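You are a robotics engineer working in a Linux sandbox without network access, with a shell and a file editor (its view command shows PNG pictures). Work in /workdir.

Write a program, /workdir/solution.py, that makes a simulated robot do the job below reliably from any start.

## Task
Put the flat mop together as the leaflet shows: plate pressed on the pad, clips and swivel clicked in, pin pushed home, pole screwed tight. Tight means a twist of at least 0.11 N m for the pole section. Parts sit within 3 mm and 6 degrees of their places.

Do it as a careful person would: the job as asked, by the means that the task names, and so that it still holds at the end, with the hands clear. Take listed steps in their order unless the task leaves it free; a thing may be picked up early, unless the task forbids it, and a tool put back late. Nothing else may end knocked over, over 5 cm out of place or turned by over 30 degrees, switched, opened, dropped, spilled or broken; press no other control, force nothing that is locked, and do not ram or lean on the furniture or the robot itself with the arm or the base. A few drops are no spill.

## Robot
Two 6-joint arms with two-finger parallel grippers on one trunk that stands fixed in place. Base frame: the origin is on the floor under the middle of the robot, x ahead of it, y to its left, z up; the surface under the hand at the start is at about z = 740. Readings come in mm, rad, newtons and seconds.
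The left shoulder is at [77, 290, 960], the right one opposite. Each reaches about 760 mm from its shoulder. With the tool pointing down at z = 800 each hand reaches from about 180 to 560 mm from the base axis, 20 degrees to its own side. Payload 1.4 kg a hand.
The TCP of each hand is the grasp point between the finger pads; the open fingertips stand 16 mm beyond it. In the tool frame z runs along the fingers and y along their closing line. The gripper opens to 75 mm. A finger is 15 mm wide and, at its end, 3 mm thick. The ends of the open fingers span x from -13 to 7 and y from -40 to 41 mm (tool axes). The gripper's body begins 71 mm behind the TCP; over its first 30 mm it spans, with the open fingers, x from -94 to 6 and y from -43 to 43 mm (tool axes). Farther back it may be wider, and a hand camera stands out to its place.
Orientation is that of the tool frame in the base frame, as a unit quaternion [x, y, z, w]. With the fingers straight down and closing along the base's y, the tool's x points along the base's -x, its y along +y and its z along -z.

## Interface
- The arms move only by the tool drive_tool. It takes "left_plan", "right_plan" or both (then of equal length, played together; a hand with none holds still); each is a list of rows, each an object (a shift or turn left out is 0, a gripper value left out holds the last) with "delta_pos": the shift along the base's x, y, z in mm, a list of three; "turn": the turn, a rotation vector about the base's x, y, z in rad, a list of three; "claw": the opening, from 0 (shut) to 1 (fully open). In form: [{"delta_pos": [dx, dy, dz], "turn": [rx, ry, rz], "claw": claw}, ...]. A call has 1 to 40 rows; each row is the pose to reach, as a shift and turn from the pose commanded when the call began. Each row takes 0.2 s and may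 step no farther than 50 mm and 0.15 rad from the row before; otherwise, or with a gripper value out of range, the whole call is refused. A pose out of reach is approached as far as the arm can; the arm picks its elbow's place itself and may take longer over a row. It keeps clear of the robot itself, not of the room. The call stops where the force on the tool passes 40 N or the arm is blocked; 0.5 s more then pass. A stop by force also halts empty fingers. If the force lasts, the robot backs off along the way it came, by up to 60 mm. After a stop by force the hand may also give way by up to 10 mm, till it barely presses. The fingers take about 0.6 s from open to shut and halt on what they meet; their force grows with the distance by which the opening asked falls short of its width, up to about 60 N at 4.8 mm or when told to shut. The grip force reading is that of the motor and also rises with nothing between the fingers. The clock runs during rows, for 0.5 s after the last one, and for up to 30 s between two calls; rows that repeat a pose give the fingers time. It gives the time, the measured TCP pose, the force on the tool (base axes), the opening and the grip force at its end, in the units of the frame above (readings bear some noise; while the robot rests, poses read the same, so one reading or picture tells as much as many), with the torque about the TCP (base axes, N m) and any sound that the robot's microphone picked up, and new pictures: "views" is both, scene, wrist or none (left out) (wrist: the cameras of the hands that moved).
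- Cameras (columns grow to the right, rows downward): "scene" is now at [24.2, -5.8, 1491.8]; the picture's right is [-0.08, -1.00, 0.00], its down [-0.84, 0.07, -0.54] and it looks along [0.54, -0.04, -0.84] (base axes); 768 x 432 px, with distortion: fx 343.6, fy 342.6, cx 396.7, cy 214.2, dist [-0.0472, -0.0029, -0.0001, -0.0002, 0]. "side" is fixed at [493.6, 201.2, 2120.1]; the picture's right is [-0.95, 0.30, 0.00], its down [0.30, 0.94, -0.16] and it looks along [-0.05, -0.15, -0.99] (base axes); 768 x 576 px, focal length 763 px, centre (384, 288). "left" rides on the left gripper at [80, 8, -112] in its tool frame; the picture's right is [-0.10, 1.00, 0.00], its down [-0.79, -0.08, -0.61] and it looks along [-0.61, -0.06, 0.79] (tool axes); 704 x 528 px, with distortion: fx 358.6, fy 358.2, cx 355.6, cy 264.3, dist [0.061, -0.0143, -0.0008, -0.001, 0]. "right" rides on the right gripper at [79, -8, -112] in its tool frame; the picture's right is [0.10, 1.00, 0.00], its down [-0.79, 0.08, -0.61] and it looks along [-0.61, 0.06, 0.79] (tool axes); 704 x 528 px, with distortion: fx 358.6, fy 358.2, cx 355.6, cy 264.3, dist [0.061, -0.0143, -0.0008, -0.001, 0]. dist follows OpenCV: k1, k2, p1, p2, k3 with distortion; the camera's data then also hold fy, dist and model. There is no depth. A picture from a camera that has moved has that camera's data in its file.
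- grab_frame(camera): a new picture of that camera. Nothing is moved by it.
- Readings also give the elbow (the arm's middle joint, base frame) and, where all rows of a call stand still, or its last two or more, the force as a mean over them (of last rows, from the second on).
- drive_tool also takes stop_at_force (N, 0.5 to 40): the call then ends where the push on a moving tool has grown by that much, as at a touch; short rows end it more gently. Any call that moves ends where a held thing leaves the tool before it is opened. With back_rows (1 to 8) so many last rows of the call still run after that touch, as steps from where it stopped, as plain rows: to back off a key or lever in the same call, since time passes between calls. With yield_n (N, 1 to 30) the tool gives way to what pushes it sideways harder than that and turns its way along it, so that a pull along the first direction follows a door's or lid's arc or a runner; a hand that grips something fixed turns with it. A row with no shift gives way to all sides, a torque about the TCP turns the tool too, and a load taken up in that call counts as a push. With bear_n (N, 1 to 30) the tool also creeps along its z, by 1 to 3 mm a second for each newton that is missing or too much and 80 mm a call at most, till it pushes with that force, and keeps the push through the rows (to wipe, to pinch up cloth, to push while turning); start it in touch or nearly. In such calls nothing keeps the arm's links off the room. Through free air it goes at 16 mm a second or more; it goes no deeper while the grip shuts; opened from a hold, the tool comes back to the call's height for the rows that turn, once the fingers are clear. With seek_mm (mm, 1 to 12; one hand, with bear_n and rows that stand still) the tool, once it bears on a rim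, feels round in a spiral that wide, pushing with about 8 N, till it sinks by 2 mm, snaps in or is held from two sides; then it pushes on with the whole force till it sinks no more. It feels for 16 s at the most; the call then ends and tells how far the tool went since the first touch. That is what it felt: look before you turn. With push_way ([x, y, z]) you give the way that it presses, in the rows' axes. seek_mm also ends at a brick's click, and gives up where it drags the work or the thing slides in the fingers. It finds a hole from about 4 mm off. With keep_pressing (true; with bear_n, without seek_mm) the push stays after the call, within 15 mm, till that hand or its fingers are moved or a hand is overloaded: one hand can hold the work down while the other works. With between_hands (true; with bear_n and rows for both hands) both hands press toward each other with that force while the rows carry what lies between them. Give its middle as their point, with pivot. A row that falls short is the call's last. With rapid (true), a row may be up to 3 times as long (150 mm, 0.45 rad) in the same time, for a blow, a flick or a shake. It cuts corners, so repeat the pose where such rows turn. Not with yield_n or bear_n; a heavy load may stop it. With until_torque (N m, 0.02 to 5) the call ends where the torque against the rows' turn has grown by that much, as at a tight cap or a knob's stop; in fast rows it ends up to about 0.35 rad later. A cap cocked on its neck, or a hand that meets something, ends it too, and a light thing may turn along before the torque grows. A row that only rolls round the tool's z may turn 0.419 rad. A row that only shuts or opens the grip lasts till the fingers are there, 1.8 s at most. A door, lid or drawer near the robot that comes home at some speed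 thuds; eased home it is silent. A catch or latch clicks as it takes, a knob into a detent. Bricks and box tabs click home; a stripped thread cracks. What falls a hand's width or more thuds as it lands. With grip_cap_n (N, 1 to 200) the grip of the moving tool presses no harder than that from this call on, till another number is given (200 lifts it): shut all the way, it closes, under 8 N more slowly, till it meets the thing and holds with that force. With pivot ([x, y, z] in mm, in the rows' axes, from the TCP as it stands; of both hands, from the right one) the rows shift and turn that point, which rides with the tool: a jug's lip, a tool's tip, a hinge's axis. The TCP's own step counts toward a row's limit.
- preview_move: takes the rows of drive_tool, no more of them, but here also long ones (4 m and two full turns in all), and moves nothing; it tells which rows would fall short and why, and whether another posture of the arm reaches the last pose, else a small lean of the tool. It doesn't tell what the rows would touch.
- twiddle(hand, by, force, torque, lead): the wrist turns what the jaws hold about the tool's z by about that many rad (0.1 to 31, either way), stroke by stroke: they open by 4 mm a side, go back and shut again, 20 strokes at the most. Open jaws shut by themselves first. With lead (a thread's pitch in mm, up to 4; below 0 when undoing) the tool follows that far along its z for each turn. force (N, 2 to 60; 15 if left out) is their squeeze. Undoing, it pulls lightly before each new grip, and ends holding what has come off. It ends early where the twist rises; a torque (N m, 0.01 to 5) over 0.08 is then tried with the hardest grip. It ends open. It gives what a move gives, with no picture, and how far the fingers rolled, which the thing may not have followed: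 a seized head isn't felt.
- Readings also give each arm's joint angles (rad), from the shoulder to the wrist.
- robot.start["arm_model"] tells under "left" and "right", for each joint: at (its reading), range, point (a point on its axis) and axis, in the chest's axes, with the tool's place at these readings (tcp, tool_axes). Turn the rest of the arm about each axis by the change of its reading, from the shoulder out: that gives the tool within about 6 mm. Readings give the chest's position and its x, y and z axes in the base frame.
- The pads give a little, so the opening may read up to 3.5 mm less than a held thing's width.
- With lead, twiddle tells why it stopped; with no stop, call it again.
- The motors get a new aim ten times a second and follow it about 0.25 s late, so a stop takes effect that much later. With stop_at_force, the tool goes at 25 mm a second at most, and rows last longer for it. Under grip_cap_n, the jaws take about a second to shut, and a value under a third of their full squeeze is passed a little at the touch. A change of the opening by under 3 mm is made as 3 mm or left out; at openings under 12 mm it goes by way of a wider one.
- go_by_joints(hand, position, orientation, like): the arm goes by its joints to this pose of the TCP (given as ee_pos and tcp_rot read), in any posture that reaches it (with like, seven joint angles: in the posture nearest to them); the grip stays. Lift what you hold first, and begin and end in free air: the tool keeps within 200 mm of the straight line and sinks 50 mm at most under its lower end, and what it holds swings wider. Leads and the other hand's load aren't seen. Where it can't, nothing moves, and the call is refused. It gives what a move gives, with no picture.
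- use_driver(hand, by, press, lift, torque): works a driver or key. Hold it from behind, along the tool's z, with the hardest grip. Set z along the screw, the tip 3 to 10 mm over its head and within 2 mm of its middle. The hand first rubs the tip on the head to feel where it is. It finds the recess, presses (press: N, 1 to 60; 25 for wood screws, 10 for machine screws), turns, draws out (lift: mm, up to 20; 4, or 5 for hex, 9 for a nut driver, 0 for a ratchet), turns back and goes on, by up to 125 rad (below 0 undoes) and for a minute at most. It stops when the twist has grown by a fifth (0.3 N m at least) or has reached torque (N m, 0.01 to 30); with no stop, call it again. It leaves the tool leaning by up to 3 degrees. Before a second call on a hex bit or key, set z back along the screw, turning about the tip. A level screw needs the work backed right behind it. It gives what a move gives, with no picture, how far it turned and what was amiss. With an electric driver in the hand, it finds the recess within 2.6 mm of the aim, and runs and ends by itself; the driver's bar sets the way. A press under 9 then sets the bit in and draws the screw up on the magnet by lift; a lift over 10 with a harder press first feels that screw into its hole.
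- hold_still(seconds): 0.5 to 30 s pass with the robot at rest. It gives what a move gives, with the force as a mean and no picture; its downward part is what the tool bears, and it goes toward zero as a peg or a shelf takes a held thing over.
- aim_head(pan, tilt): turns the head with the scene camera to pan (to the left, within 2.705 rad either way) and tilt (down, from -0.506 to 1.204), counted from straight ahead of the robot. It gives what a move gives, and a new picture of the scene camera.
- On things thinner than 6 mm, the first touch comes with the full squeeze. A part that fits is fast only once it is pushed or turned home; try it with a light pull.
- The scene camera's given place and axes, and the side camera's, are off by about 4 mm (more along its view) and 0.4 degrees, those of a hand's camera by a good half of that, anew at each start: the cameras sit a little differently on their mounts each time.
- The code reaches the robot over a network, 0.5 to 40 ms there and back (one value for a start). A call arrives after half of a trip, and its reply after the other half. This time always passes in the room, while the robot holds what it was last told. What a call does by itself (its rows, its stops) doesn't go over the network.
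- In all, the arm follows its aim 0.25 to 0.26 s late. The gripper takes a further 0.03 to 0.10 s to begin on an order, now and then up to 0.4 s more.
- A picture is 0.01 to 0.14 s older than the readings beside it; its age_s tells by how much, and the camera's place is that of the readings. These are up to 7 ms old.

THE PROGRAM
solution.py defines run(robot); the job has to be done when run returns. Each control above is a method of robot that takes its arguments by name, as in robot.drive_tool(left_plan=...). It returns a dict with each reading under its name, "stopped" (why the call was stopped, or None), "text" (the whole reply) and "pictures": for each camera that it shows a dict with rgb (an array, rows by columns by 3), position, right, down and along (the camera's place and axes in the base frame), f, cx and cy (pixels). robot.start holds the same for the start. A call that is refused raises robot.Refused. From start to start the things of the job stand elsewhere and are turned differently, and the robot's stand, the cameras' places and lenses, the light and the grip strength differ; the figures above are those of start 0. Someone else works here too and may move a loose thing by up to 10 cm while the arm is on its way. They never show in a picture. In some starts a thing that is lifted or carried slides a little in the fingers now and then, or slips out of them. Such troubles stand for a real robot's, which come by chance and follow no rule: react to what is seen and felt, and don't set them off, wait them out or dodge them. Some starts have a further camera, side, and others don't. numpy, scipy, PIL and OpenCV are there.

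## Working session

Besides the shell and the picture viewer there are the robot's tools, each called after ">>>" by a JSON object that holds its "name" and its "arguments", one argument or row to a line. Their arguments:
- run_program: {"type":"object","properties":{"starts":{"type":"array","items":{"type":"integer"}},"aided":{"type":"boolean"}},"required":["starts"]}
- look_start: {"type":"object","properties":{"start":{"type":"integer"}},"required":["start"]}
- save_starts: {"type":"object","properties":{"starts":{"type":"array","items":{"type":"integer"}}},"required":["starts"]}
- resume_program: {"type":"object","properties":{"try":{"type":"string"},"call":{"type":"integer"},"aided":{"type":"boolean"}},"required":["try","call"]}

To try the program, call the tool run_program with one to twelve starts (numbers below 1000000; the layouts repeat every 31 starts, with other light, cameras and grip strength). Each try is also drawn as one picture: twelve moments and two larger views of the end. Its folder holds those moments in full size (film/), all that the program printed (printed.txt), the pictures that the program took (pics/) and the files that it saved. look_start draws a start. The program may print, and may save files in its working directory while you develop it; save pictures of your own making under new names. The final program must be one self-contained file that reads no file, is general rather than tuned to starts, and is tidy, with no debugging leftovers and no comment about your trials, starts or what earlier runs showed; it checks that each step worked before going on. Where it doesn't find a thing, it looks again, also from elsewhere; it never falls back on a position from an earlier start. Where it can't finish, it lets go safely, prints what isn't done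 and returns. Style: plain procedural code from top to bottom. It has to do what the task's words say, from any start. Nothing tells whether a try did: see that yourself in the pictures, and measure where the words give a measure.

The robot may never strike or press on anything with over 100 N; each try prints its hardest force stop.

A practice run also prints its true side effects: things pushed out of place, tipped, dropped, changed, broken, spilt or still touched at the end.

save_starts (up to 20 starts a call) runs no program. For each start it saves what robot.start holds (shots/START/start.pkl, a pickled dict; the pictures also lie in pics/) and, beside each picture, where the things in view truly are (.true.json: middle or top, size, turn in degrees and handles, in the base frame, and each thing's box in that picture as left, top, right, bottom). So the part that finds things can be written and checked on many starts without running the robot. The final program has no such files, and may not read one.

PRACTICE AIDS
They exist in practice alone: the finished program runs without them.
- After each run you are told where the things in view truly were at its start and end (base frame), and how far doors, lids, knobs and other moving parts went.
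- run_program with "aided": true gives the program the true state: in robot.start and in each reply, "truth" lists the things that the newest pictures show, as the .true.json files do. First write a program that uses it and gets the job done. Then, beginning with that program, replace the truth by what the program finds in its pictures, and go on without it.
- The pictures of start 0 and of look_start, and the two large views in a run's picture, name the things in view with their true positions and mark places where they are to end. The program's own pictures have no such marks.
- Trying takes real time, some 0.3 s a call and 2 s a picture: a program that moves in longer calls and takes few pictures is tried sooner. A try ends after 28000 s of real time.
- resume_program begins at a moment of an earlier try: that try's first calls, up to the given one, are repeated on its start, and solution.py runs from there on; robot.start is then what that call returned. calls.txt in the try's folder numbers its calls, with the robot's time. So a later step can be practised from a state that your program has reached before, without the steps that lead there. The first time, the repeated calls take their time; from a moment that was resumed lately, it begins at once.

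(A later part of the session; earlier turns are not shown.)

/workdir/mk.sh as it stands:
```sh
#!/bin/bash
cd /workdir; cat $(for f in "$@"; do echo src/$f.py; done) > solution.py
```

```bash
cd /workdir; ls; wc -l src/*.py; cat b.sh; cat res.py; cat p.sh
```

```text
__pycache__
b.sh
c1.py
c2.py
cal_0.pkl
cal_12.pkl
cal_5.pkl
cal_7.pkl
chk.py
dev.py
ed.py
ed1.py
ed2.py
ed3.py
ed4.py
ed5.py
ed6.py
g1.pkl
g1.py
g2.pkl
g2.py
g3.py
g4.pkl
g4.py
g5.py
geo.py
k1.py
k2.py
k3.py
k4.py
lg.py
mk.sh
mock.py
mont.py
p.sh
pics
res.py
runs
shots
solution.py
src
start0
t1.py
t10.py
t11.py
t12.py
t13.py
t14.py
t15.py
t16.py
t17.py
t18.py
t19.py
t2.py
t3.py
t4.py
t5.py
t6.py
t7.py
t8.py
t9.py
tab.py
v
viz.py
   200 src/a_kin.py
   104 src/b_parts.py
    86 src/b_shapes.py
   219 src/c_plan.py
   193 src/d_vision.py
    40 src/e1.py
    43 src/e2.py
    32 src/e3.py
    35 src/e4.py
    18 src/e5.py
    13 src/e6.py
    35 src/e7.py
   242 src/e_robot.py
   211 src/f_see.py
   266 src/g_find.py
   167 src/h_grasp.py
   180 src/i_handle.py
   244 src/j_steps.py
   140 src/old_kin.py
    99 src/x_dev.py
    21 src/x_dog.py
    71 src/x_log.py
  2659 total
#!/bin/bash
cd /workdir; ./mk.sh a_kin b_shapes b_parts c_plan d_vision e_robot f_see g_find h_grasp i_handle j_steps x_dog x_log "$@"; python3 -m py_compile solution.py && python3 -m pyflakes solution.py 2>/dev/null | head
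import sys,pickle,glob,base64,zlib,subprocess
run,start,call,main=sys.argv[1:5]
L=pickle.load(open(glob.glob(f'/workdir/runs/{int(run):03d}_start{start}')[0]+'/log.pkl','rb'))
off=L[0].get('offset',0)
st=L[int(call)-off+1]['S']
subprocess.run(['./b.sh',main])
s=open('solution.py').read()
open('solution.py','w').write(s+f'\nSTATE = {base64.b64encode(zlib.compress(pickle.dumps(st)))!r}\nOFFSET = {call}\n')
#!/bin/bash
# p.sh RUN START [from-pattern] : compact printed log
f=$(ls -d /workdir/runs/$(printf %03d $((10#$1)))_start$2)/printed.txt
sed -n "/${3:-.}/,\$p" $f | grep -v -e calibrate -e '^ *$' -e 'stops so far.: [^}]*}$' -e 'survey \[\]' -e '\] x \[' | sed -e 's/array//g' -e 's/  */ /g' -e 's/\.0\([], ]\)/\1/g' | cut -c1-${W:-210}
```

```bash
cd /workdir; cat src/h_grasp.py
```

```text
# ---------------------------------------------------------------- choosing grasps
# A pinch is a point of a part for the fingertips, a closing line, the width there, and its cost for the
# last move and for carrying. A grasp is a pinch with the tool turned somehow about the closing line.

ROUND = [spin(2, a) @ EX for a in np.arange(0, math.pi - 0.01, math.pi / 12)]
PINCHES = {
    "plate": [((0, 0, z), axis, width, cost, cost) for z, cost in ((21, 0), (22.5, 0.3), (24, 0.7)) for axis, width in ((EX, 48.6), (EY, 40.6))],
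    "clip": [((0, 0, z), axis, width, cost + more, cost + more) for z, cost in ((18, 0), (19.5, 0.3), (21, 0.7), (14, 0.2), (11, 0.5))
             for axis, width, more in ((EX, 26, 0), (EY, 62, 0.8))],
    "fork": [((0, 0, 35), EY, 26, 0, 0), ((0, 0, 24), EX, 34, 0.6, 0.6), ((0, 0, 17), EX, 34, 9, 0.1)]
    + [((0, y, z), EX, 34, 9, 0.3) for y in (-4, 4) for z in (15, 20)],
    "socket": [((0, 0, z), axis, 29, cost + 2.5 * axis[1] ** 2, cost) for z, cost in ((57, 0), (68, 0.4)) for axis in ROUND],
    "pin": [((0, -12, 0) + side * lift, np.cross(EY, side), 16, cost, cost) for side in (UP, -UP, EX, -EX)
            for lift, cost in ((2.5, 0), (4.5, 0.5))],
    "pole": [((0, 0, z), axis, 22, cost, cost) for z, cost in ((110, 0.2), (140, 0), (170, 0.3), (200, 0.6)) for axis in ROUND],
}
IDEAL_TILT = {"plate": 0.1, "clip": 0.0, "fork": 0.1, "socket": 0.5, "pin": 0.6, "pole": 1.3}
STANDOFF, SPARE, RELAY = 45.0, 22.0, 1.5


def grasp_table(kind):
    rows = [(pose(frame(np.cross(axis, (0, 0, 1) if abs(axis[2]) < 0.5 else EY), s * np.asarray(axis)) @ spin(1, a), point)
             @ pose(None, (0, 0, -7)), width, last, carry)
            for point, axis, width, last, carry in PINCHES[kind] for s in (1, -1)
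            for a in np.radians(np.arange(0, 360, 10 if kind in ("socket", "pole") else 5))]
    return dict(zip(("T", "width", "last", "carry"), map(np.array, zip(*rows))))


GRASPS = {kind: grasp_table(kind) for kind in PINCHES}


def open_for(width):
    return min(75.0, width + SPARE)


def grasp_costs(hand, name, place, among, depth=None):
    """What it costs to have these grasps on a part at this place (inf where they can't be had or left).

    With a depth, the place is a seat that the part is pushed into from so far.
    """
    table, cost = GRASPS[kind_of(name)], np.full(len(GRASPS[kind_of(name)]["T"]), np.inf)
    way = way_in(name, place) if depth else -UP
    index = np.flatnonzero(among)
    T = place @ table["T"][index]
    index, T = index[T[:, 2, 2] < 0.1], T[T[:, 2, 2] < 0.1]
    q, ok = joints_for(hand, T, 0.07)
    index, T, q = index[ok], T[ok], q[ok]
    back, ok = joints_for(hand, shifted(T, -STANDOFF * T[:, :3, 2]), 0.02)
    ok &= joints_for(hand, shifted(T, -(depth or STANDOFF) * way), 0.02)[1]
    before = dict(S["at"])
    put(name, place)
    for width in np.unique(table["width"][index[ok]]):
        some = np.flatnonzero(ok & (table["width"][index] == width))
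        for postures, opening, skip in ((q, open_for(width), ()), (q, width, (name,)), ((2 * q + back) / 3, open_for(width), ()),
                                        (back, open_for(width), ())):
            if len(some):
                some = some[clearance(hand, postures[some], opening, skip=skip, alone=OTHER[hand] not in S["busy"]) > 1.0]
        margin = np.minimum(q[some] - Q_LOW, Q_HIGH - q[some])
        cost[index[some]] = 2 * np.exp(-margin / 0.15).sum(1) + 12 * np.maximum(0, 1.2 - q[some, 2]) ** 2 + 0.1 * np.abs(q[some, 5])
        if depth and name not in ("socket", "pole"):
            cost[index[some]] += 1.2 * np.maximum(0, softness(hand, q[some], way) - 3.2)
    S["at"] = before
    return cost


def way_in(name, place):
    return place[:3, 1] if name == "pin" else -UP


def tool_tilts(name, place):
    return np.arccos(np.clip(-(place @ GRASPS[kind_of(name)]["T"])[:, 2, 2], -1, 1))


def goal_costs(name, goals, depth, hands):
    """For each hand and grasp: what the rest of the way costs, and the place to go to next."""
    table, onward = GRASPS[kind_of(name)], {}
    for hand in HANDS:
        costs = np.array([grasp_costs(hand, name, goal, (table["last"] < 5) & (hand in hands), depth) + table["last"]
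                          + 3 * np.abs(tool_tilts(name, goal) - IDEAL_TILT[kind_of(name)]) for goal in goals])
        onward[hand] = costs.min(0), np.array(goals)[costs.argmin(0)]
    return onward


def free_spots(name, count=7):
    """Places on the table, well apart from each other, where a part may be set down for a while."""
    grid = np.array([(x, y, TABLE + 12) for x in range(230, 560, 20) for y in range(-480, 481, 20)], float)
    things = obstacles((name,))[1:]
    room = gaps(grid[:, None], np.zeros(1), things, 130.0)
    cost = 3 * np.maximum(0, 1 - room / 110) + np.abs(grid[:, 0] - 350) / 200 + np.abs(np.abs(grid[:, 1]) - 230) / 400
    cost += 4 * np.maximum(0, 1 - table_margin(grid) / 140) + S["rng"].uniform(0, 0.2, len(grid))
    cost[(room < 45) | (table_margin(grid) < 45) | kept_free(grid)] = np.inf
    spots = []
    for _ in range(count):
        if np.isfinite(cost.min()):
            spots.append((grid[cost.argmin()], cost.min()))
            cost[np.linalg.norm(grid - spots[-1][0], axis=1) < 110] = np.inf
    return spots


def mop_room_cost(places, skip):
    """How tight it would be for the plate at these places (inf where there is no room)."""
    grid = np.array([(x, y, 3) for x in np.linspace(-170, 170, 12) for y in (-52, 0, 52)])
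    points = grid @ places[:, :3, :3].transpose(0, 2, 1) + places[:, None, :3, 3]
    room, margin = gaps(points, np.full(len(grid), 6.0), obstacles(skip), 70.0), table_margin(points).min(1)
    return np.where((room > 12) & (margin > 0), 6 * (1 - room / 70) ** 2 + 20 * np.maximum(0, 1 - margin / 25), np.inf)


def kept_free(points):
    """Which points lie where the mop is still to go."""
    if "bench" not in S:
        return np.zeros(len(points), bool)
    return (np.abs(apply(inv(S["bench"]), points)[:, :2]) < (215, 100)).all(1)


def handling_costs(hand, name, place, among):
    return grasp_costs(hand, name, place, among) + np.maximum(0, tool_tilts(name, place) - 0.5) * (name != "pole")


def by_relay(name, onward, rests, wanted):
    """The costs of the wanted grasps if the part is set down on a free spot and taken anew for the way onward."""
    carry = GRASPS[kind_of(name)]["carry"]
    result = {hand: (np.full(len(carry), np.inf), np.tile(np.eye(4), (len(carry), 1, 1))) for hand in HANDS}
    turns = [spin(2, yaw) @ R for R in rests for yaw in np.arange(0, 2 * math.pi, math.pi / (2 if name == "socket" and R[2, 2] > 0.9 else 6))]
    for point, spot_cost in free_spots(name):
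        for place in (resting(name, R, point) for R in turns):
            then = min((cost + carry + handling_costs(hand, name, place, cost < cost.min() + 3)).min()
                       for hand, (cost, _) in onward.items()) if onward else 0.0
            for hand in HANDS:
                cost, places = result[hand]
                least = then + 0.5 * spot_cost + RELAY
                total = least + handling_costs(hand, name, place, wanted[hand] & (least < cost))
                places[total < cost] = place
                np.minimum(cost, total, out=cost)
    return result


def cheapest(here, onward):
    return min((((here[hand] + cost).min(), hand, (here[hand] + cost).argmin(), places[(here[hand] + cost).argmin()])
                for hand, (cost, places) in onward.items()), key=lambda choice: choice[0])


def pick_costs(name):
    carry = GRASPS[kind_of(name)]["carry"]
    here = {hand: handling_costs(hand, name, S["at"][name], np.isfinite(carry)) + carry for hand in HANDS}
    least = min(cost.min() for cost in here.values())
    return here, {hand: cost < least + 5 for hand, cost in here.items()}


def plan(name, goals, depth=STANDOFF, hands=HANDS):
    """How to take a part next: (hand, grasp, where to, whether that is its goal)."""
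    (here, good), at_goal = pick_costs(name), goal_costs(name, goals, depth, hands)
    ideal = min(cost.min() for cost, _ in at_goal.values())
    if not np.isfinite(ideal):
        raise Trouble(f"the place of the {kind_of(name)} is out of reach")
    direct = best = cheapest(here, at_goal)
    standing, lying = [spin(0, QUARTER * (name == "pole"))], [R for R in rests_of(name) if abs(R[2, 2]) < 0.1 and name != "pin"]
    if best[0] > ideal + min(cost.min() for cost in here.values()) + RELAY + 1 and name != "plate":
        best = min(best, cheapest(here, by_relay(name, at_goal, standing, good)), key=lambda choice: choice[0])
        if best[0] > ideal + 12:
            once = by_relay(name, at_goal, standing, dict.fromkeys(HANDS, np.ones(len(here["left"]), bool)))
            onward = {hand: (np.minimum(at_goal[hand][0], once[hand][0]), None) for hand in HANDS}
            best = min(best, cheapest(here, by_relay(name, onward, lying or standing, good)), key=lambda choice: choice[0])
    if not np.isfinite(best[0]):
        raise Trouble(f"the {kind_of(name)} can't be taken as it lies")
    return *best[1:], best is direct
```

```bash
cd /workdir; cat src/i_handle.py src/j_steps.py
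```

```text
# ---------------------------------------------------------------- taking, carrying and setting down


def grip_prior(hand, name):
    return belief((1.5, 0.7, 1.5), (3, 3, 3) if name in ("socket", "pole") else (1.2, 3, 1.2), tool(hand)[:3, :3])


def held_body(hand):
    name = S["load"][hand][0]
    return body(mop_pieces() if name == "plate" else [(form_of(name), np.eye(4))], S["at"][name], grip_prior(hand, name))


def note_grip(hand, T):
    S["load"][hand] = (S["load"][hand][0], inv(tool(hand)) @ T)
    put(S["load"][hand][0], T)


def holds(hand):
    return -5 < S["opening"][hand] - S["width"][hand] < 2.5


def check_grip(hand):
    if not holds(hand):
        raise Trouble(f"the {hand} hand doesn't hold the {kind_of(S['load'][hand][0])}")


def look_at_load(hand, view):
    name, held = S["load"][hand][0], held_body(hand)
    others = surroundings(name, *(S["seat"] if name == "plate" else ()))
    result = fit([view], [held], others, (14, 10, 7, 5, 3, 2, 2))[0]
    for _ in range(8):
        if result["score"] < 0.55:
            start = nudged(held["T"], S["rng"].multivariate_normal(np.zeros(6), 8 * np.linalg.inv(held["prior"])))
            again = fit([view], [dict(held, prior=held["prior"] / 16, start=start)], others, (20, 14, 10, 7, 5, 3, 2, 2))[0]
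            result = again if again["score"] > result["score"] + 0.08 else result
    note('load', name, round(result['score'], 2), round(result['count']), D(twist(inv(tool(hand)) @ result['T'], S['load'][hand][1])))
    if result["score"] < 0.3:
        raise Trouble(f"the {kind_of(name)} doesn't sit well in the fingers")
    note_grip(hand, result["T"])


def take(hand, name, grasp):
    table = GRASPS[kind_of(name)]
    G, width = table["T"][grasp], table["width"][grasp]
    T = S["at"][name] @ G
    travel(hand, posture(hand, shifted(T, -STANDOFF * T[:3, 2])), open_for(width))
    for standoff in (16.0, 0.0):
        result = spot(hand_view(hand), name)
        if result is None:
            S["seen"].discard(name)
            raise Trouble(f"the {kind_of(name)} isn't where it was seen")
        d, T = twist(result["T"] @ G, T), result["T"] @ G
        if np.linalg.norm(d[:3]) > 14 or np.linalg.norm(d[3:]) > 0.2:
            raise Trouble(f"the {kind_of(name)} lies otherwise than it seemed")
        lowest = apply(T, [(x, y, 15) for x in (-4.6, 6.6) for y in (-width / 2, width / 2)])[:, 2].min()
        T = shifted(T, UP * max(0, TABLE + 2.5 - lowest))
        reach(hand, shifted(T, -standoff * T[:3, 2]), 2.0 if standoff else 1.0, 1 if standoff else 5)
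    note('at grasp', D(twist(tool(hand), T)))
    set_grip(hand, 0.0)
    grip = inv(tool(hand)) @ result["T"]
    grip[1, 3] -= (grip @ G)[1, 3]
    S["load"][hand], S["width"][hand] = (name, grip), width
    S["seen"].discard(name)
    note('gripped', name, S['opening'][hand], width)
    check_grip(hand)
    slide(hand, shifted(tool(hand), UP * (36 if name == "pole" else 22)), free=False)
    check_grip(hand)
    look_at_load(hand, hand_view(hand))


def tool_for(hand, place):
    return place @ inv(S["load"][hand][1])


def carry(hand, place):
    """Bring the held part to a place in the air, and see whether it still sits in the fingers as it did."""
    for _ in range(2):
        travel(hand, posture(hand, tool_for(hand, place)))
        check_grip(hand)
        look_at_load(hand, hand_view(hand))
        if miss(hand, tool_for(hand, place)) < 10:
            break


def let_go(hand, away=None):
    """Open the fingers without dragging the part and back the hand off."""
    name, width = S["load"][hand][0], S["width"][hand]
    S["load"][hand] = None
    set_grip(hand, min(75.0, width + 16))
    T = tool(hand)
    slide(hand, shifted(T, -STANDOFF * T[:3, 2] if away is None else away))
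    if name == "plate":
        put("plate", level(S["at"]["plate"], plate_height()))
        plate_may_have_moved(5, 2)


def set_down(hand, place):
    name = S["load"][hand][0]
    carry(hand, shifted(place, 22 * UP))
    reach(hand, tool_for(hand, shifted(place, 4 * UP)), 1.0, 2)
    slide(hand, tool_for(hand, shifted(place, -3 * UP)), 3.0, free=False)
    note('set down', name, D(twist(S['at'][name], place)))
    let_go(hand)
    put(name, resting(name, place[:3, :3], apply(S["at"][name], middle_of(name))) if name != "plate" else S["at"][name])
    S["seen"].add(name)
    if not spot(hand_view(hand), name):
        S["upset"].add(name)
        S["seen"].discard(name)


def fetch(name, goals, depth=STANDOFF, hands=HANDS):
    """Take a part so that it can go to one of its goals, setting it down to take it anew if need be."""
    for _ in range(5):
        if name not in S["seen"] and name != "plate":
            inspect(name)
        hand, grasp, place, last = plan(name, goals(), depth, hands)
        note('plan', name, hand, 'final' if last else 'relay', GRASPS[kind_of(name)]['width'][grasp], 'tilts', np.degrees([tool_tilts(name, S['at'][name])[grasp], tool_tilts(name, place)[grasp]]), place[:3, 3])
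        take(hand, name, grasp)
        if last:
            return hand, place
        set_down(hand, place)
    raise Trouble(f"no good grasp on the {kind_of(name)}")


def move_aside(name):
    inspect(name)
    here, good = pick_costs(name)
    cost, hand, grasp, place = cheapest(here, by_relay(name, {}, [np.eye(3)], good))
    if not np.isfinite(cost):
        cost, hand, grasp, place = cheapest(here, by_relay(name, {}, rests_of(name), good))
    if not np.isfinite(cost):
        raise Trouble(f"the {kind_of(name)} can't be moved aside")
    take(hand, name, grasp)
    set_down(hand, place)


def put_away(hand):
    """Lay down what a hand holds, turned as it is, at a free place."""
    name, T = S["load"][hand][0], S["at"][S["load"][hand][0]]
    R = T[:3, :3] if name != "plate" else spin(2, heading(T))
    if name == "plate":
        places = np.array([pose(spin(2, a) @ R, (x, y, plate_height())) for x in range(240, 600, 20) for y in range(-300, 301, 30) for a in (-0.3, 0, 0.3)])
        cost = mop_room_cost(places, ("plate",)) + np.linalg.norm(places[:, :3, 3] - T[:3, 3], axis=1) / 100
        places = places[np.argsort(cost)[:np.isfinite(cost).sum()]]
    else:
        places = [resting(name, spin(2, a) @ R, point) for point, _ in free_spots(name) for a in (0, 0.6, -0.6, 1.2, -1.2)]
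    for place in places:
        q, ok = joints_for(hand, np.array([tool_for(hand, shifted(place, z * UP)) for z in (2, 30)]), 0.05)
        if ok.all() and clearance(hand, q, open_for(S["width"][hand]), skip=(name,), alone=True).min() > 0:
            travel(hand, q[1])
            slide(hand, tool_for(hand, place), 4.0, free=False)
            break
    let_go(hand)


def back_off(hand):
    """Get a hand out of the work after a trouble; what it has lost or can't use is left to be found anew."""
    if S["load"][hand]:
        name = S["load"][hand][0]
        S["upset"].add(name)
        try:
            if holds(hand):
                slide(hand, shifted(tool(hand), 20 * UP), free=False)
                put_away(hand)
        except Trouble as trouble:
            note('TROUBLE in put_away', trouble)
        if S["load"][hand]:
            S["load"][hand] = None
            if S["opening"][hand] > 3:
                set_grip(hand, min(75.0, S["opening"][hand] + 14))
        put(name, level(S["at"][name], plate_height()) if name == "plate" else resting(name, rests_of(name)[0], apply(S["at"][name], middle_of(name))))
        if name == "plate":
            plate_may_have_moved()
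    T = tool(hand)
    for way in (-T[:3, 2], UP):
        if T[2, 3] < CRUISE + 60 and straight(hand, T, shifted(T, 40 * way)) is not None:
            slide(hand, shifted(T, 40 * way), free=False)
            break


# ---------------------------------------------------------------- the steps of the leaflet

FORK_SEAT = pose(None, (0, 0, 3.5))
SEATS = {"clip": [pose(None, (s * SLOT_AT, 0, PLATE_TOP - 7.3)) for s in (1, -1)], "fork": [FORK_SEAT],
         "socket": [shifted(FORK_SEAT, (HOLE_AT - 14) * UP)],
         "pin": [pose(spin(2, a)) @ pose(None, (0, -13, 3.5 + HOLE_AT)) for a in (0, math.pi)],
         "pole": [shifted(FORK_SEAT, (HOLE_AT + 70 - 20) * UP)]}


def prepare():
    clear_the_view()
    call("aim_head", pan=0.0, tilt=1.0)
    view = head_view()
    find_table(view)
    missing = survey(view, THINGS)
    note('survey', missing, S['dbg'])
    plate_may_have_moved(2.0, 0.5)
    for hand in HANDS:
        calibrate(hand)
    for name in missing:
        if name in PARTS:
            hunt(name, view)
    note('x', (S['x'][:28] * np.tile(np.r_[1, 1, 1, [57.3] * 11], 2)).round(1))


def watch(hand, point, name, toward, distance=(200, 280), slope=(35, 55)):
    """Bring the other hand's camera to see a point where this hand works. Tells whether it could."""
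    S["busy"].add(hand)
    q, _ = viewpoint(OTHER[hand], point, name, distance, slope=slope, toward=toward)
    if q is not None:
        travel(OTHER[hand], q, 75.0)
        S["busy"].add(OTHER[hand])
    return q is not None


def lay_plate():
    inspect("pad")
    hand, goal = fetch("plate", lambda: twins("plate", shifted(level(S["at"]["pad"], TABLE), PAD_TOP * UP)))
    seat, other = inv(level(S["at"]["pad"], TABLE)) @ goal, OTHER[hand]
    carry(hand, shifted(goal, 30 * UP))
    end = goal[:3, 0] * np.sign(goal[1, 0] * SIDE[other])
    watching = watch(hand, goal[:3, 3] + 125 * end, "plate", 0.7 * EX - end, (220, 300))
    outside = (lambda: hand_view(other)) if watching else head_view
    own, side = hand_view(hand), dict(outside(), loose=belief(4, 0.6) if watching else belief(8, 0.5))
    pad = body([(FORMS["pad"], np.eye(4))], S["at"]["pad"], belief((4, 4, 1.5), (0.3, 0.3, 1.5)))
    plate, pad = fit([own, side], [held_body(hand), pad], surroundings("plate", "pad"), (16, 12, 9, 7, 5, 3, 2, 2))
    note('hover', watching, round(plate['score'], 2), round(pad['score'], 2), round(pad['count']), D(twist(plate['T'], pad['T'] @ seat)), np.sqrt(np.diag(pad['cov']))[:3], truly('pad', 'plate'))
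    if pad["score"] < 0.4:
        raise Trouble("the pad isn't where it was seen")
    goal = pad["T"] @ seat
    note_grip(hand, plate["T"])
    reach(hand, tool_for(hand, shifted(goal, 13 * UP)), 1.5, 2)
    plate = fit([dict(outside(), T=side["T"])], [held_body(hand)], surroundings("plate", "pad"))[0]
    note('plate', round(plate['score'], 2), D(twist(plate['T'], goal)), D(twist(plate['T'], S['at']['plate'])), truly('pad', 'plate'))
    note_grip(hand, plate["T"])
    close_in(hand, tool_for(hand, goal), -UP, 0.7)
    advance(hand, -7 * UP, 5)
    plate = fit([dict(outside(), T=side["T"])], [held_body(hand)], surroundings("plate", "pad"))[0]
    note('landed', round(plate['score'], 2), D(twist(plate['T'], goal)), S['force'][hand], truly('pad', 'plate'))
    T = tool(hand)
    press(hand, T, -24 * UP, ramp=6)
    press(hand, T, 0 * UP, ramp=8)
    slide(hand, shifted(T, 25 * UP), free=False)
    view = dict(outside(), T=side["T"])
    plate = fit([view], [held_body(hand)], surroundings("plate", "pad"))[0]
    left = fit_one(view, FORMS["pad"], pad["T"], belief(1, 0.3), [(FORMS["plate"], plate["T"])], (4, 3, 2))
    note('lifted', round(plate['score'], 2), round(left['score'], 2), round(left['count']), truly('pad', 'plate'))
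    S["seat"]["pad"] = inv(seat)
    S["busy"].clear()


def bench_cost(places):
    """How awkward it is for the later steps to have the mop lie at these places."""
    return (np.linalg.norm((places[:, :2, 3] - (400, -15)) / (55, 60), axis=1) ** 2 + (places[:, 0, 0] / 0.3) ** 2
            + mop_room_cost(places, ("plate", "pad")))


def move_to_bench():
    """Set the mop down where both hands can work on it."""
    hand = holder_of("plate")
    if hand is None:
        if bench_cost(S["at"]["plate"][None])[0] < 5:
            return
        hand, _ = fetch("plate", lambda: twins("plate", pose(spin(2, QUARTER), (420, -15, plate_height()))))
    places = np.array([pose(spin(2, s * QUARTER + a), (x, y, plate_height())) for x in range(330, 541, 15) for y in range(-140, 101, 20)
                       for a in (-0.3, -0.15, 0, 0.15, 0.3) for s in (1, -1)])
    cost = bench_cost(places) + 0.5 * np.abs(wrap(np.arctan2(places[:, 1, 0], places[:, 0, 0]) - heading(S["at"]["plate"])))
    T = tool_for(hand, places)
    for poses in (T, shifted(T, 25 * UP), shifted(T, -STANDOFF * T[:, :3, 2])):
        cost[~joints_for(hand, poses, 0.07)[1]] = np.inf
    note('bench', places[cost.argmin()][:3, 3], cost.min())
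    set_down(hand, places[cost.argmin()] if np.isfinite(cost.min()) else level(S["at"]["plate"], plate_height()))


def sight_seat(hand, seat, learn=False):
    """Measure the held part against the mop, with the other hand's camera too if that is near. Gives the part's goal."""
    views, name = [hand_view(hand)], S["load"][hand][0]
    if learn:
        sight_plate(views[0])
        put(name, tool(hand) @ S["load"][hand][1])
    others, mop = surroundings(name, "plate", *S["seat"]), body(mop_pieces(), S["at"]["plate"], belief((2.5, 2.5, 2), (0.4, 0.4, 0.7)))
    if OTHER[hand] in S["busy"]:
        views.append(dict(hand_view(OTHER[hand]), loose=belief(5, 1.2)))
        fit(views[1:], [dict(mop, prior=belief(0.1, 0.01))], others + [(form_of(name), S["at"][name])], (24, 16, 10, 7, 5))
    held, mop = fit(views, [held_body(hand), mop], others)
    note_grip(hand, held["T"])
    note('seat', name, round(held['score'], 2), round(mop['score'], 2), D(twist(inv(mop['T'] @ seat) @ held['T'], np.eye(4))), 'sd', np.sqrt(np.diag(held['cov']))[:3], np.sqrt(np.diag(mop['cov']))[:3])
    return mop["T"] @ seat


def hold_down(hand, sweep, point, way):
    """Press the mop to the table with shut fingers, clear of the other hand's postures and with a view of a point."""
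    rng, n, plate = S["rng"], 3000, S["at"]["plate"]
    tips = apply(plate, np.column_stack([rng.choice([-1, 1], n) * rng.uniform(50, 108, n), rng.uniform(-30, 30, n), np.full(n, PLATE_TOP)]))
    R = spin(2, rng.uniform(-math.pi, math.pi, n)) @ spin(1, rng.uniform(0, 0.6, n)) @ spin(2, rng.uniform(-math.pi, math.pi, n)) @ TOOL_DOWN
    T = pose(R, tips - R @ (1, 0, 15) + UP * (5.6 * np.abs(R[:, 2, :1]) + 2.8 * np.abs(R[:, 2, 1:2])))
    q, ok = joints_for(hand, T, 0.1)
    above, ok_above = joints_for(hand, shifted(T, 25 * UP), 0.05)
    T, q, above, tips = (a[ok & ok_above] for a in (T, q, above, tips))
    camera = T @ S["mount"][hand]
    seen = (inv(camera) @ np.r_[point, 1])[:, :3]
    across, down = seen[:, 0] / np.maximum(seen[:, 2], 1), seen[:, 1] / np.maximum(seen[:, 2], 1)
    in_view = (np.abs(across) < 0.7) & (np.abs(down) < 0.55) & ((down < -0.15) | (np.abs(across) > 0.3 + 0.3 * down))
    sight = (point - camera[:, :3, 3]) / np.linalg.norm(seen, axis=1)[:, None]
    cost = (1.2 * np.maximum(0, softness(hand, q, UP) - 2.5) + 3 * ~in_view + 2 * np.maximum(0, 0.15 - sight @ way) + 1.5 * (sight @ way) ** 2
            + (tips - plate[:3, 3]) @ way / 60 + np.linalg.norm(tips - point, axis=1) / 100)
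    best, now = np.argsort(cost)[:250], S["q"][OTHER[hand]]
    for other in sweep:
        S["q"][OTHER[hand]] = other
        best = best[clearance(hand, above[best], 0.0) > 14] if len(best) else best
        best = best[clearance(hand, q[best], 0.0, skip=("plate",)) > 14] if len(best) else best
    S["q"][OTHER[hand]] = now
    if not len(best):
        raise Trouble("no room to hold the mop down")
    note('hold', cost[best[0]], in_view[best[0]], apply(inv(plate), tips[best[0]]), np.degrees(q[best[0]]).round())
    S["busy"].update(HANDS)
    set_grip(hand, 0.0)
    travel(hand, above[best[0]])
    slide(hand, shifted(T[best[0]], -3 * UP), 5.0, free=False)
    rest = tool(hand)
    press(hand, rest, -22 * UP)
    return rest


def lift_off(hand, rest):
    press(hand, rest, 0 * UP, ramp=6)
    slide(hand, shifted(rest, 35 * UP), free=False)


def push_pin():
    inspect("plate")
    hand, goal = fetch("pin", lambda: [T for seat in SEATS["pin"] for T in twins("pin", S["at"]["plate"] @ seat)], 54)
    seat = min((T for seat in SEATS["pin"] for T in twins("pin", seat)), key=lambda T: np.abs(S["at"]["plate"] @ T - goal).sum())
    goal = S["at"]["plate"] @ seat
    way, depth = goal[:3, 1], 32
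    carry(hand, shifted(goal, -(depth + 20) * way))
    goal = sight_seat(hand, seat, True)
    rest = hold_down(OTHER[hand], [S["q"][hand], posture(hand, tool_for(hand, goal))], goal[:3, 3] - 8 * way, way)
    note(truly('plate', 'pin', 'socket'))
    for attempt in range(4):
        reach(hand, tool_for(hand, shifted(goal, -(depth + 12) * way)), 1.5, 2)
        goal = sight_seat(hand, seat)
        close_in(hand, tool_for(hand, shifted(goal, -depth * way)), way, 0.7)
        sight_seat(hand, seat)
        advance(hand, 12 * way, 5)
        note('down', D(twist(S['at']['pin'], goal)), S['force'][hand])
        goal = sight_seat(hand, seat)
        if (goal[:3, 3] - S["at"]["pin"][:3, 3]) @ way < depth - 3.5:
            break
    S["sounds"].clear()
    for force in (2, 3, 4, 6, 8, 12, 16, 20, 25):
        left = (goal[:3, 3] - S["at"]["pin"][:3, 3]) @ way
        press(hand, tool_for(hand, shifted(goal, -way * max(0, left - 8))), force * way)
        note('press', force, D(twist(S['at']['pin'], goal)), S['force'][hand], S['force'][OTHER[hand]])
        goal = sight_seat(hand, seat)
        note(truly('plate', 'pin', 'socket'))
        if S["sounds"]:
            break
    press(hand, tool(hand), 0 * UP, ramp=8)
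    let_go(hand)
    lift_off(OTHER[hand], rest)
    S["busy"].clear()
    hand_view(hand)
    note(truly('plate', 'pin', 'socket'))
    S["seat"]["pin"] = seat
    put("plate", S["at"]["plate"])
    plate_may_have_moved(2, 0.5)


def push_in(name, seats, depth, firm=True):
    inspect("plate")
    hand, goal = fetch(name, lambda: [T for seat in seats for T in twins(name, S["at"]["plate"] @ seat)], depth=depth + 22)
    seat = min((T for seat in seats for T in twins(name, seat)), key=lambda T: np.abs(S["at"]["plate"] @ T - goal).sum())
    carry(hand, shifted(S["at"]["plate"] @ seat, (depth + 20) * UP))
    goal = sight_seat(hand, seat, True)
    for attempt in range(6):
        reach(hand, tool_for(hand, shifted(goal, (depth + 12) * UP)), 1.5, 2)
        goal = sight_seat(hand, seat)
        close_in(hand, tool_for(hand, shifted(goal, depth * UP)), -UP, 0.6)
        advance(hand, -10 * UP, 5)
        note('down', D(twist(S['at'][name], goal)), S['force'][hand])
        if S["at"][name][2, 3] - goal[2, 3] < depth - 2:
            slide(hand, tool_for(hand, shifted(goal, -UP)), 3.0, free=False)
        goal = sight_seat(hand, seat)
        if S["at"][name][2, 3] - goal[2, 3] < depth - 2.5:
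            break
    S["sounds"].clear()
    for force in (4, 8, 12, 16, 20, 25, 32) if firm else (3, 6):
        T = tool_for(hand, shifted(goal, UP * (S["at"][name][2, 3] - goal[2, 3]) / 2))
        press(hand, T, -force * UP)
        note('press', force, D(twist(S['at'][name], goal)), S['force'][hand])
        if S["sounds"]:
            break
    press(hand, tool(hand), 0 * UP, ramp=8)
    sight_seat(hand, seat)
    let_go(hand)
    hand_view(hand)
    note(truly('plate', kind_of(name)))
    S["seat"][name] = seat
    put("plate", S["at"]["plate"])
    plate_may_have_moved(2, 0.5)
    return seat


def recover():
    S["busy"].clear()
    for hand in sorted(HANDS, key=lambda hand: S["load"][hand] is not None):
        back_off(hand)
    look_round()
    inspect("plate")


def attempt(step, *arguments):
    for number in range(6):
        try:
            if number:
                recover()
            note('STEP', step.__name__, arguments[:1])
            return step(*arguments)
        except Trouble as trouble:
            note('TROUBLE', trouble)
    raise Trouble("gave up")
```

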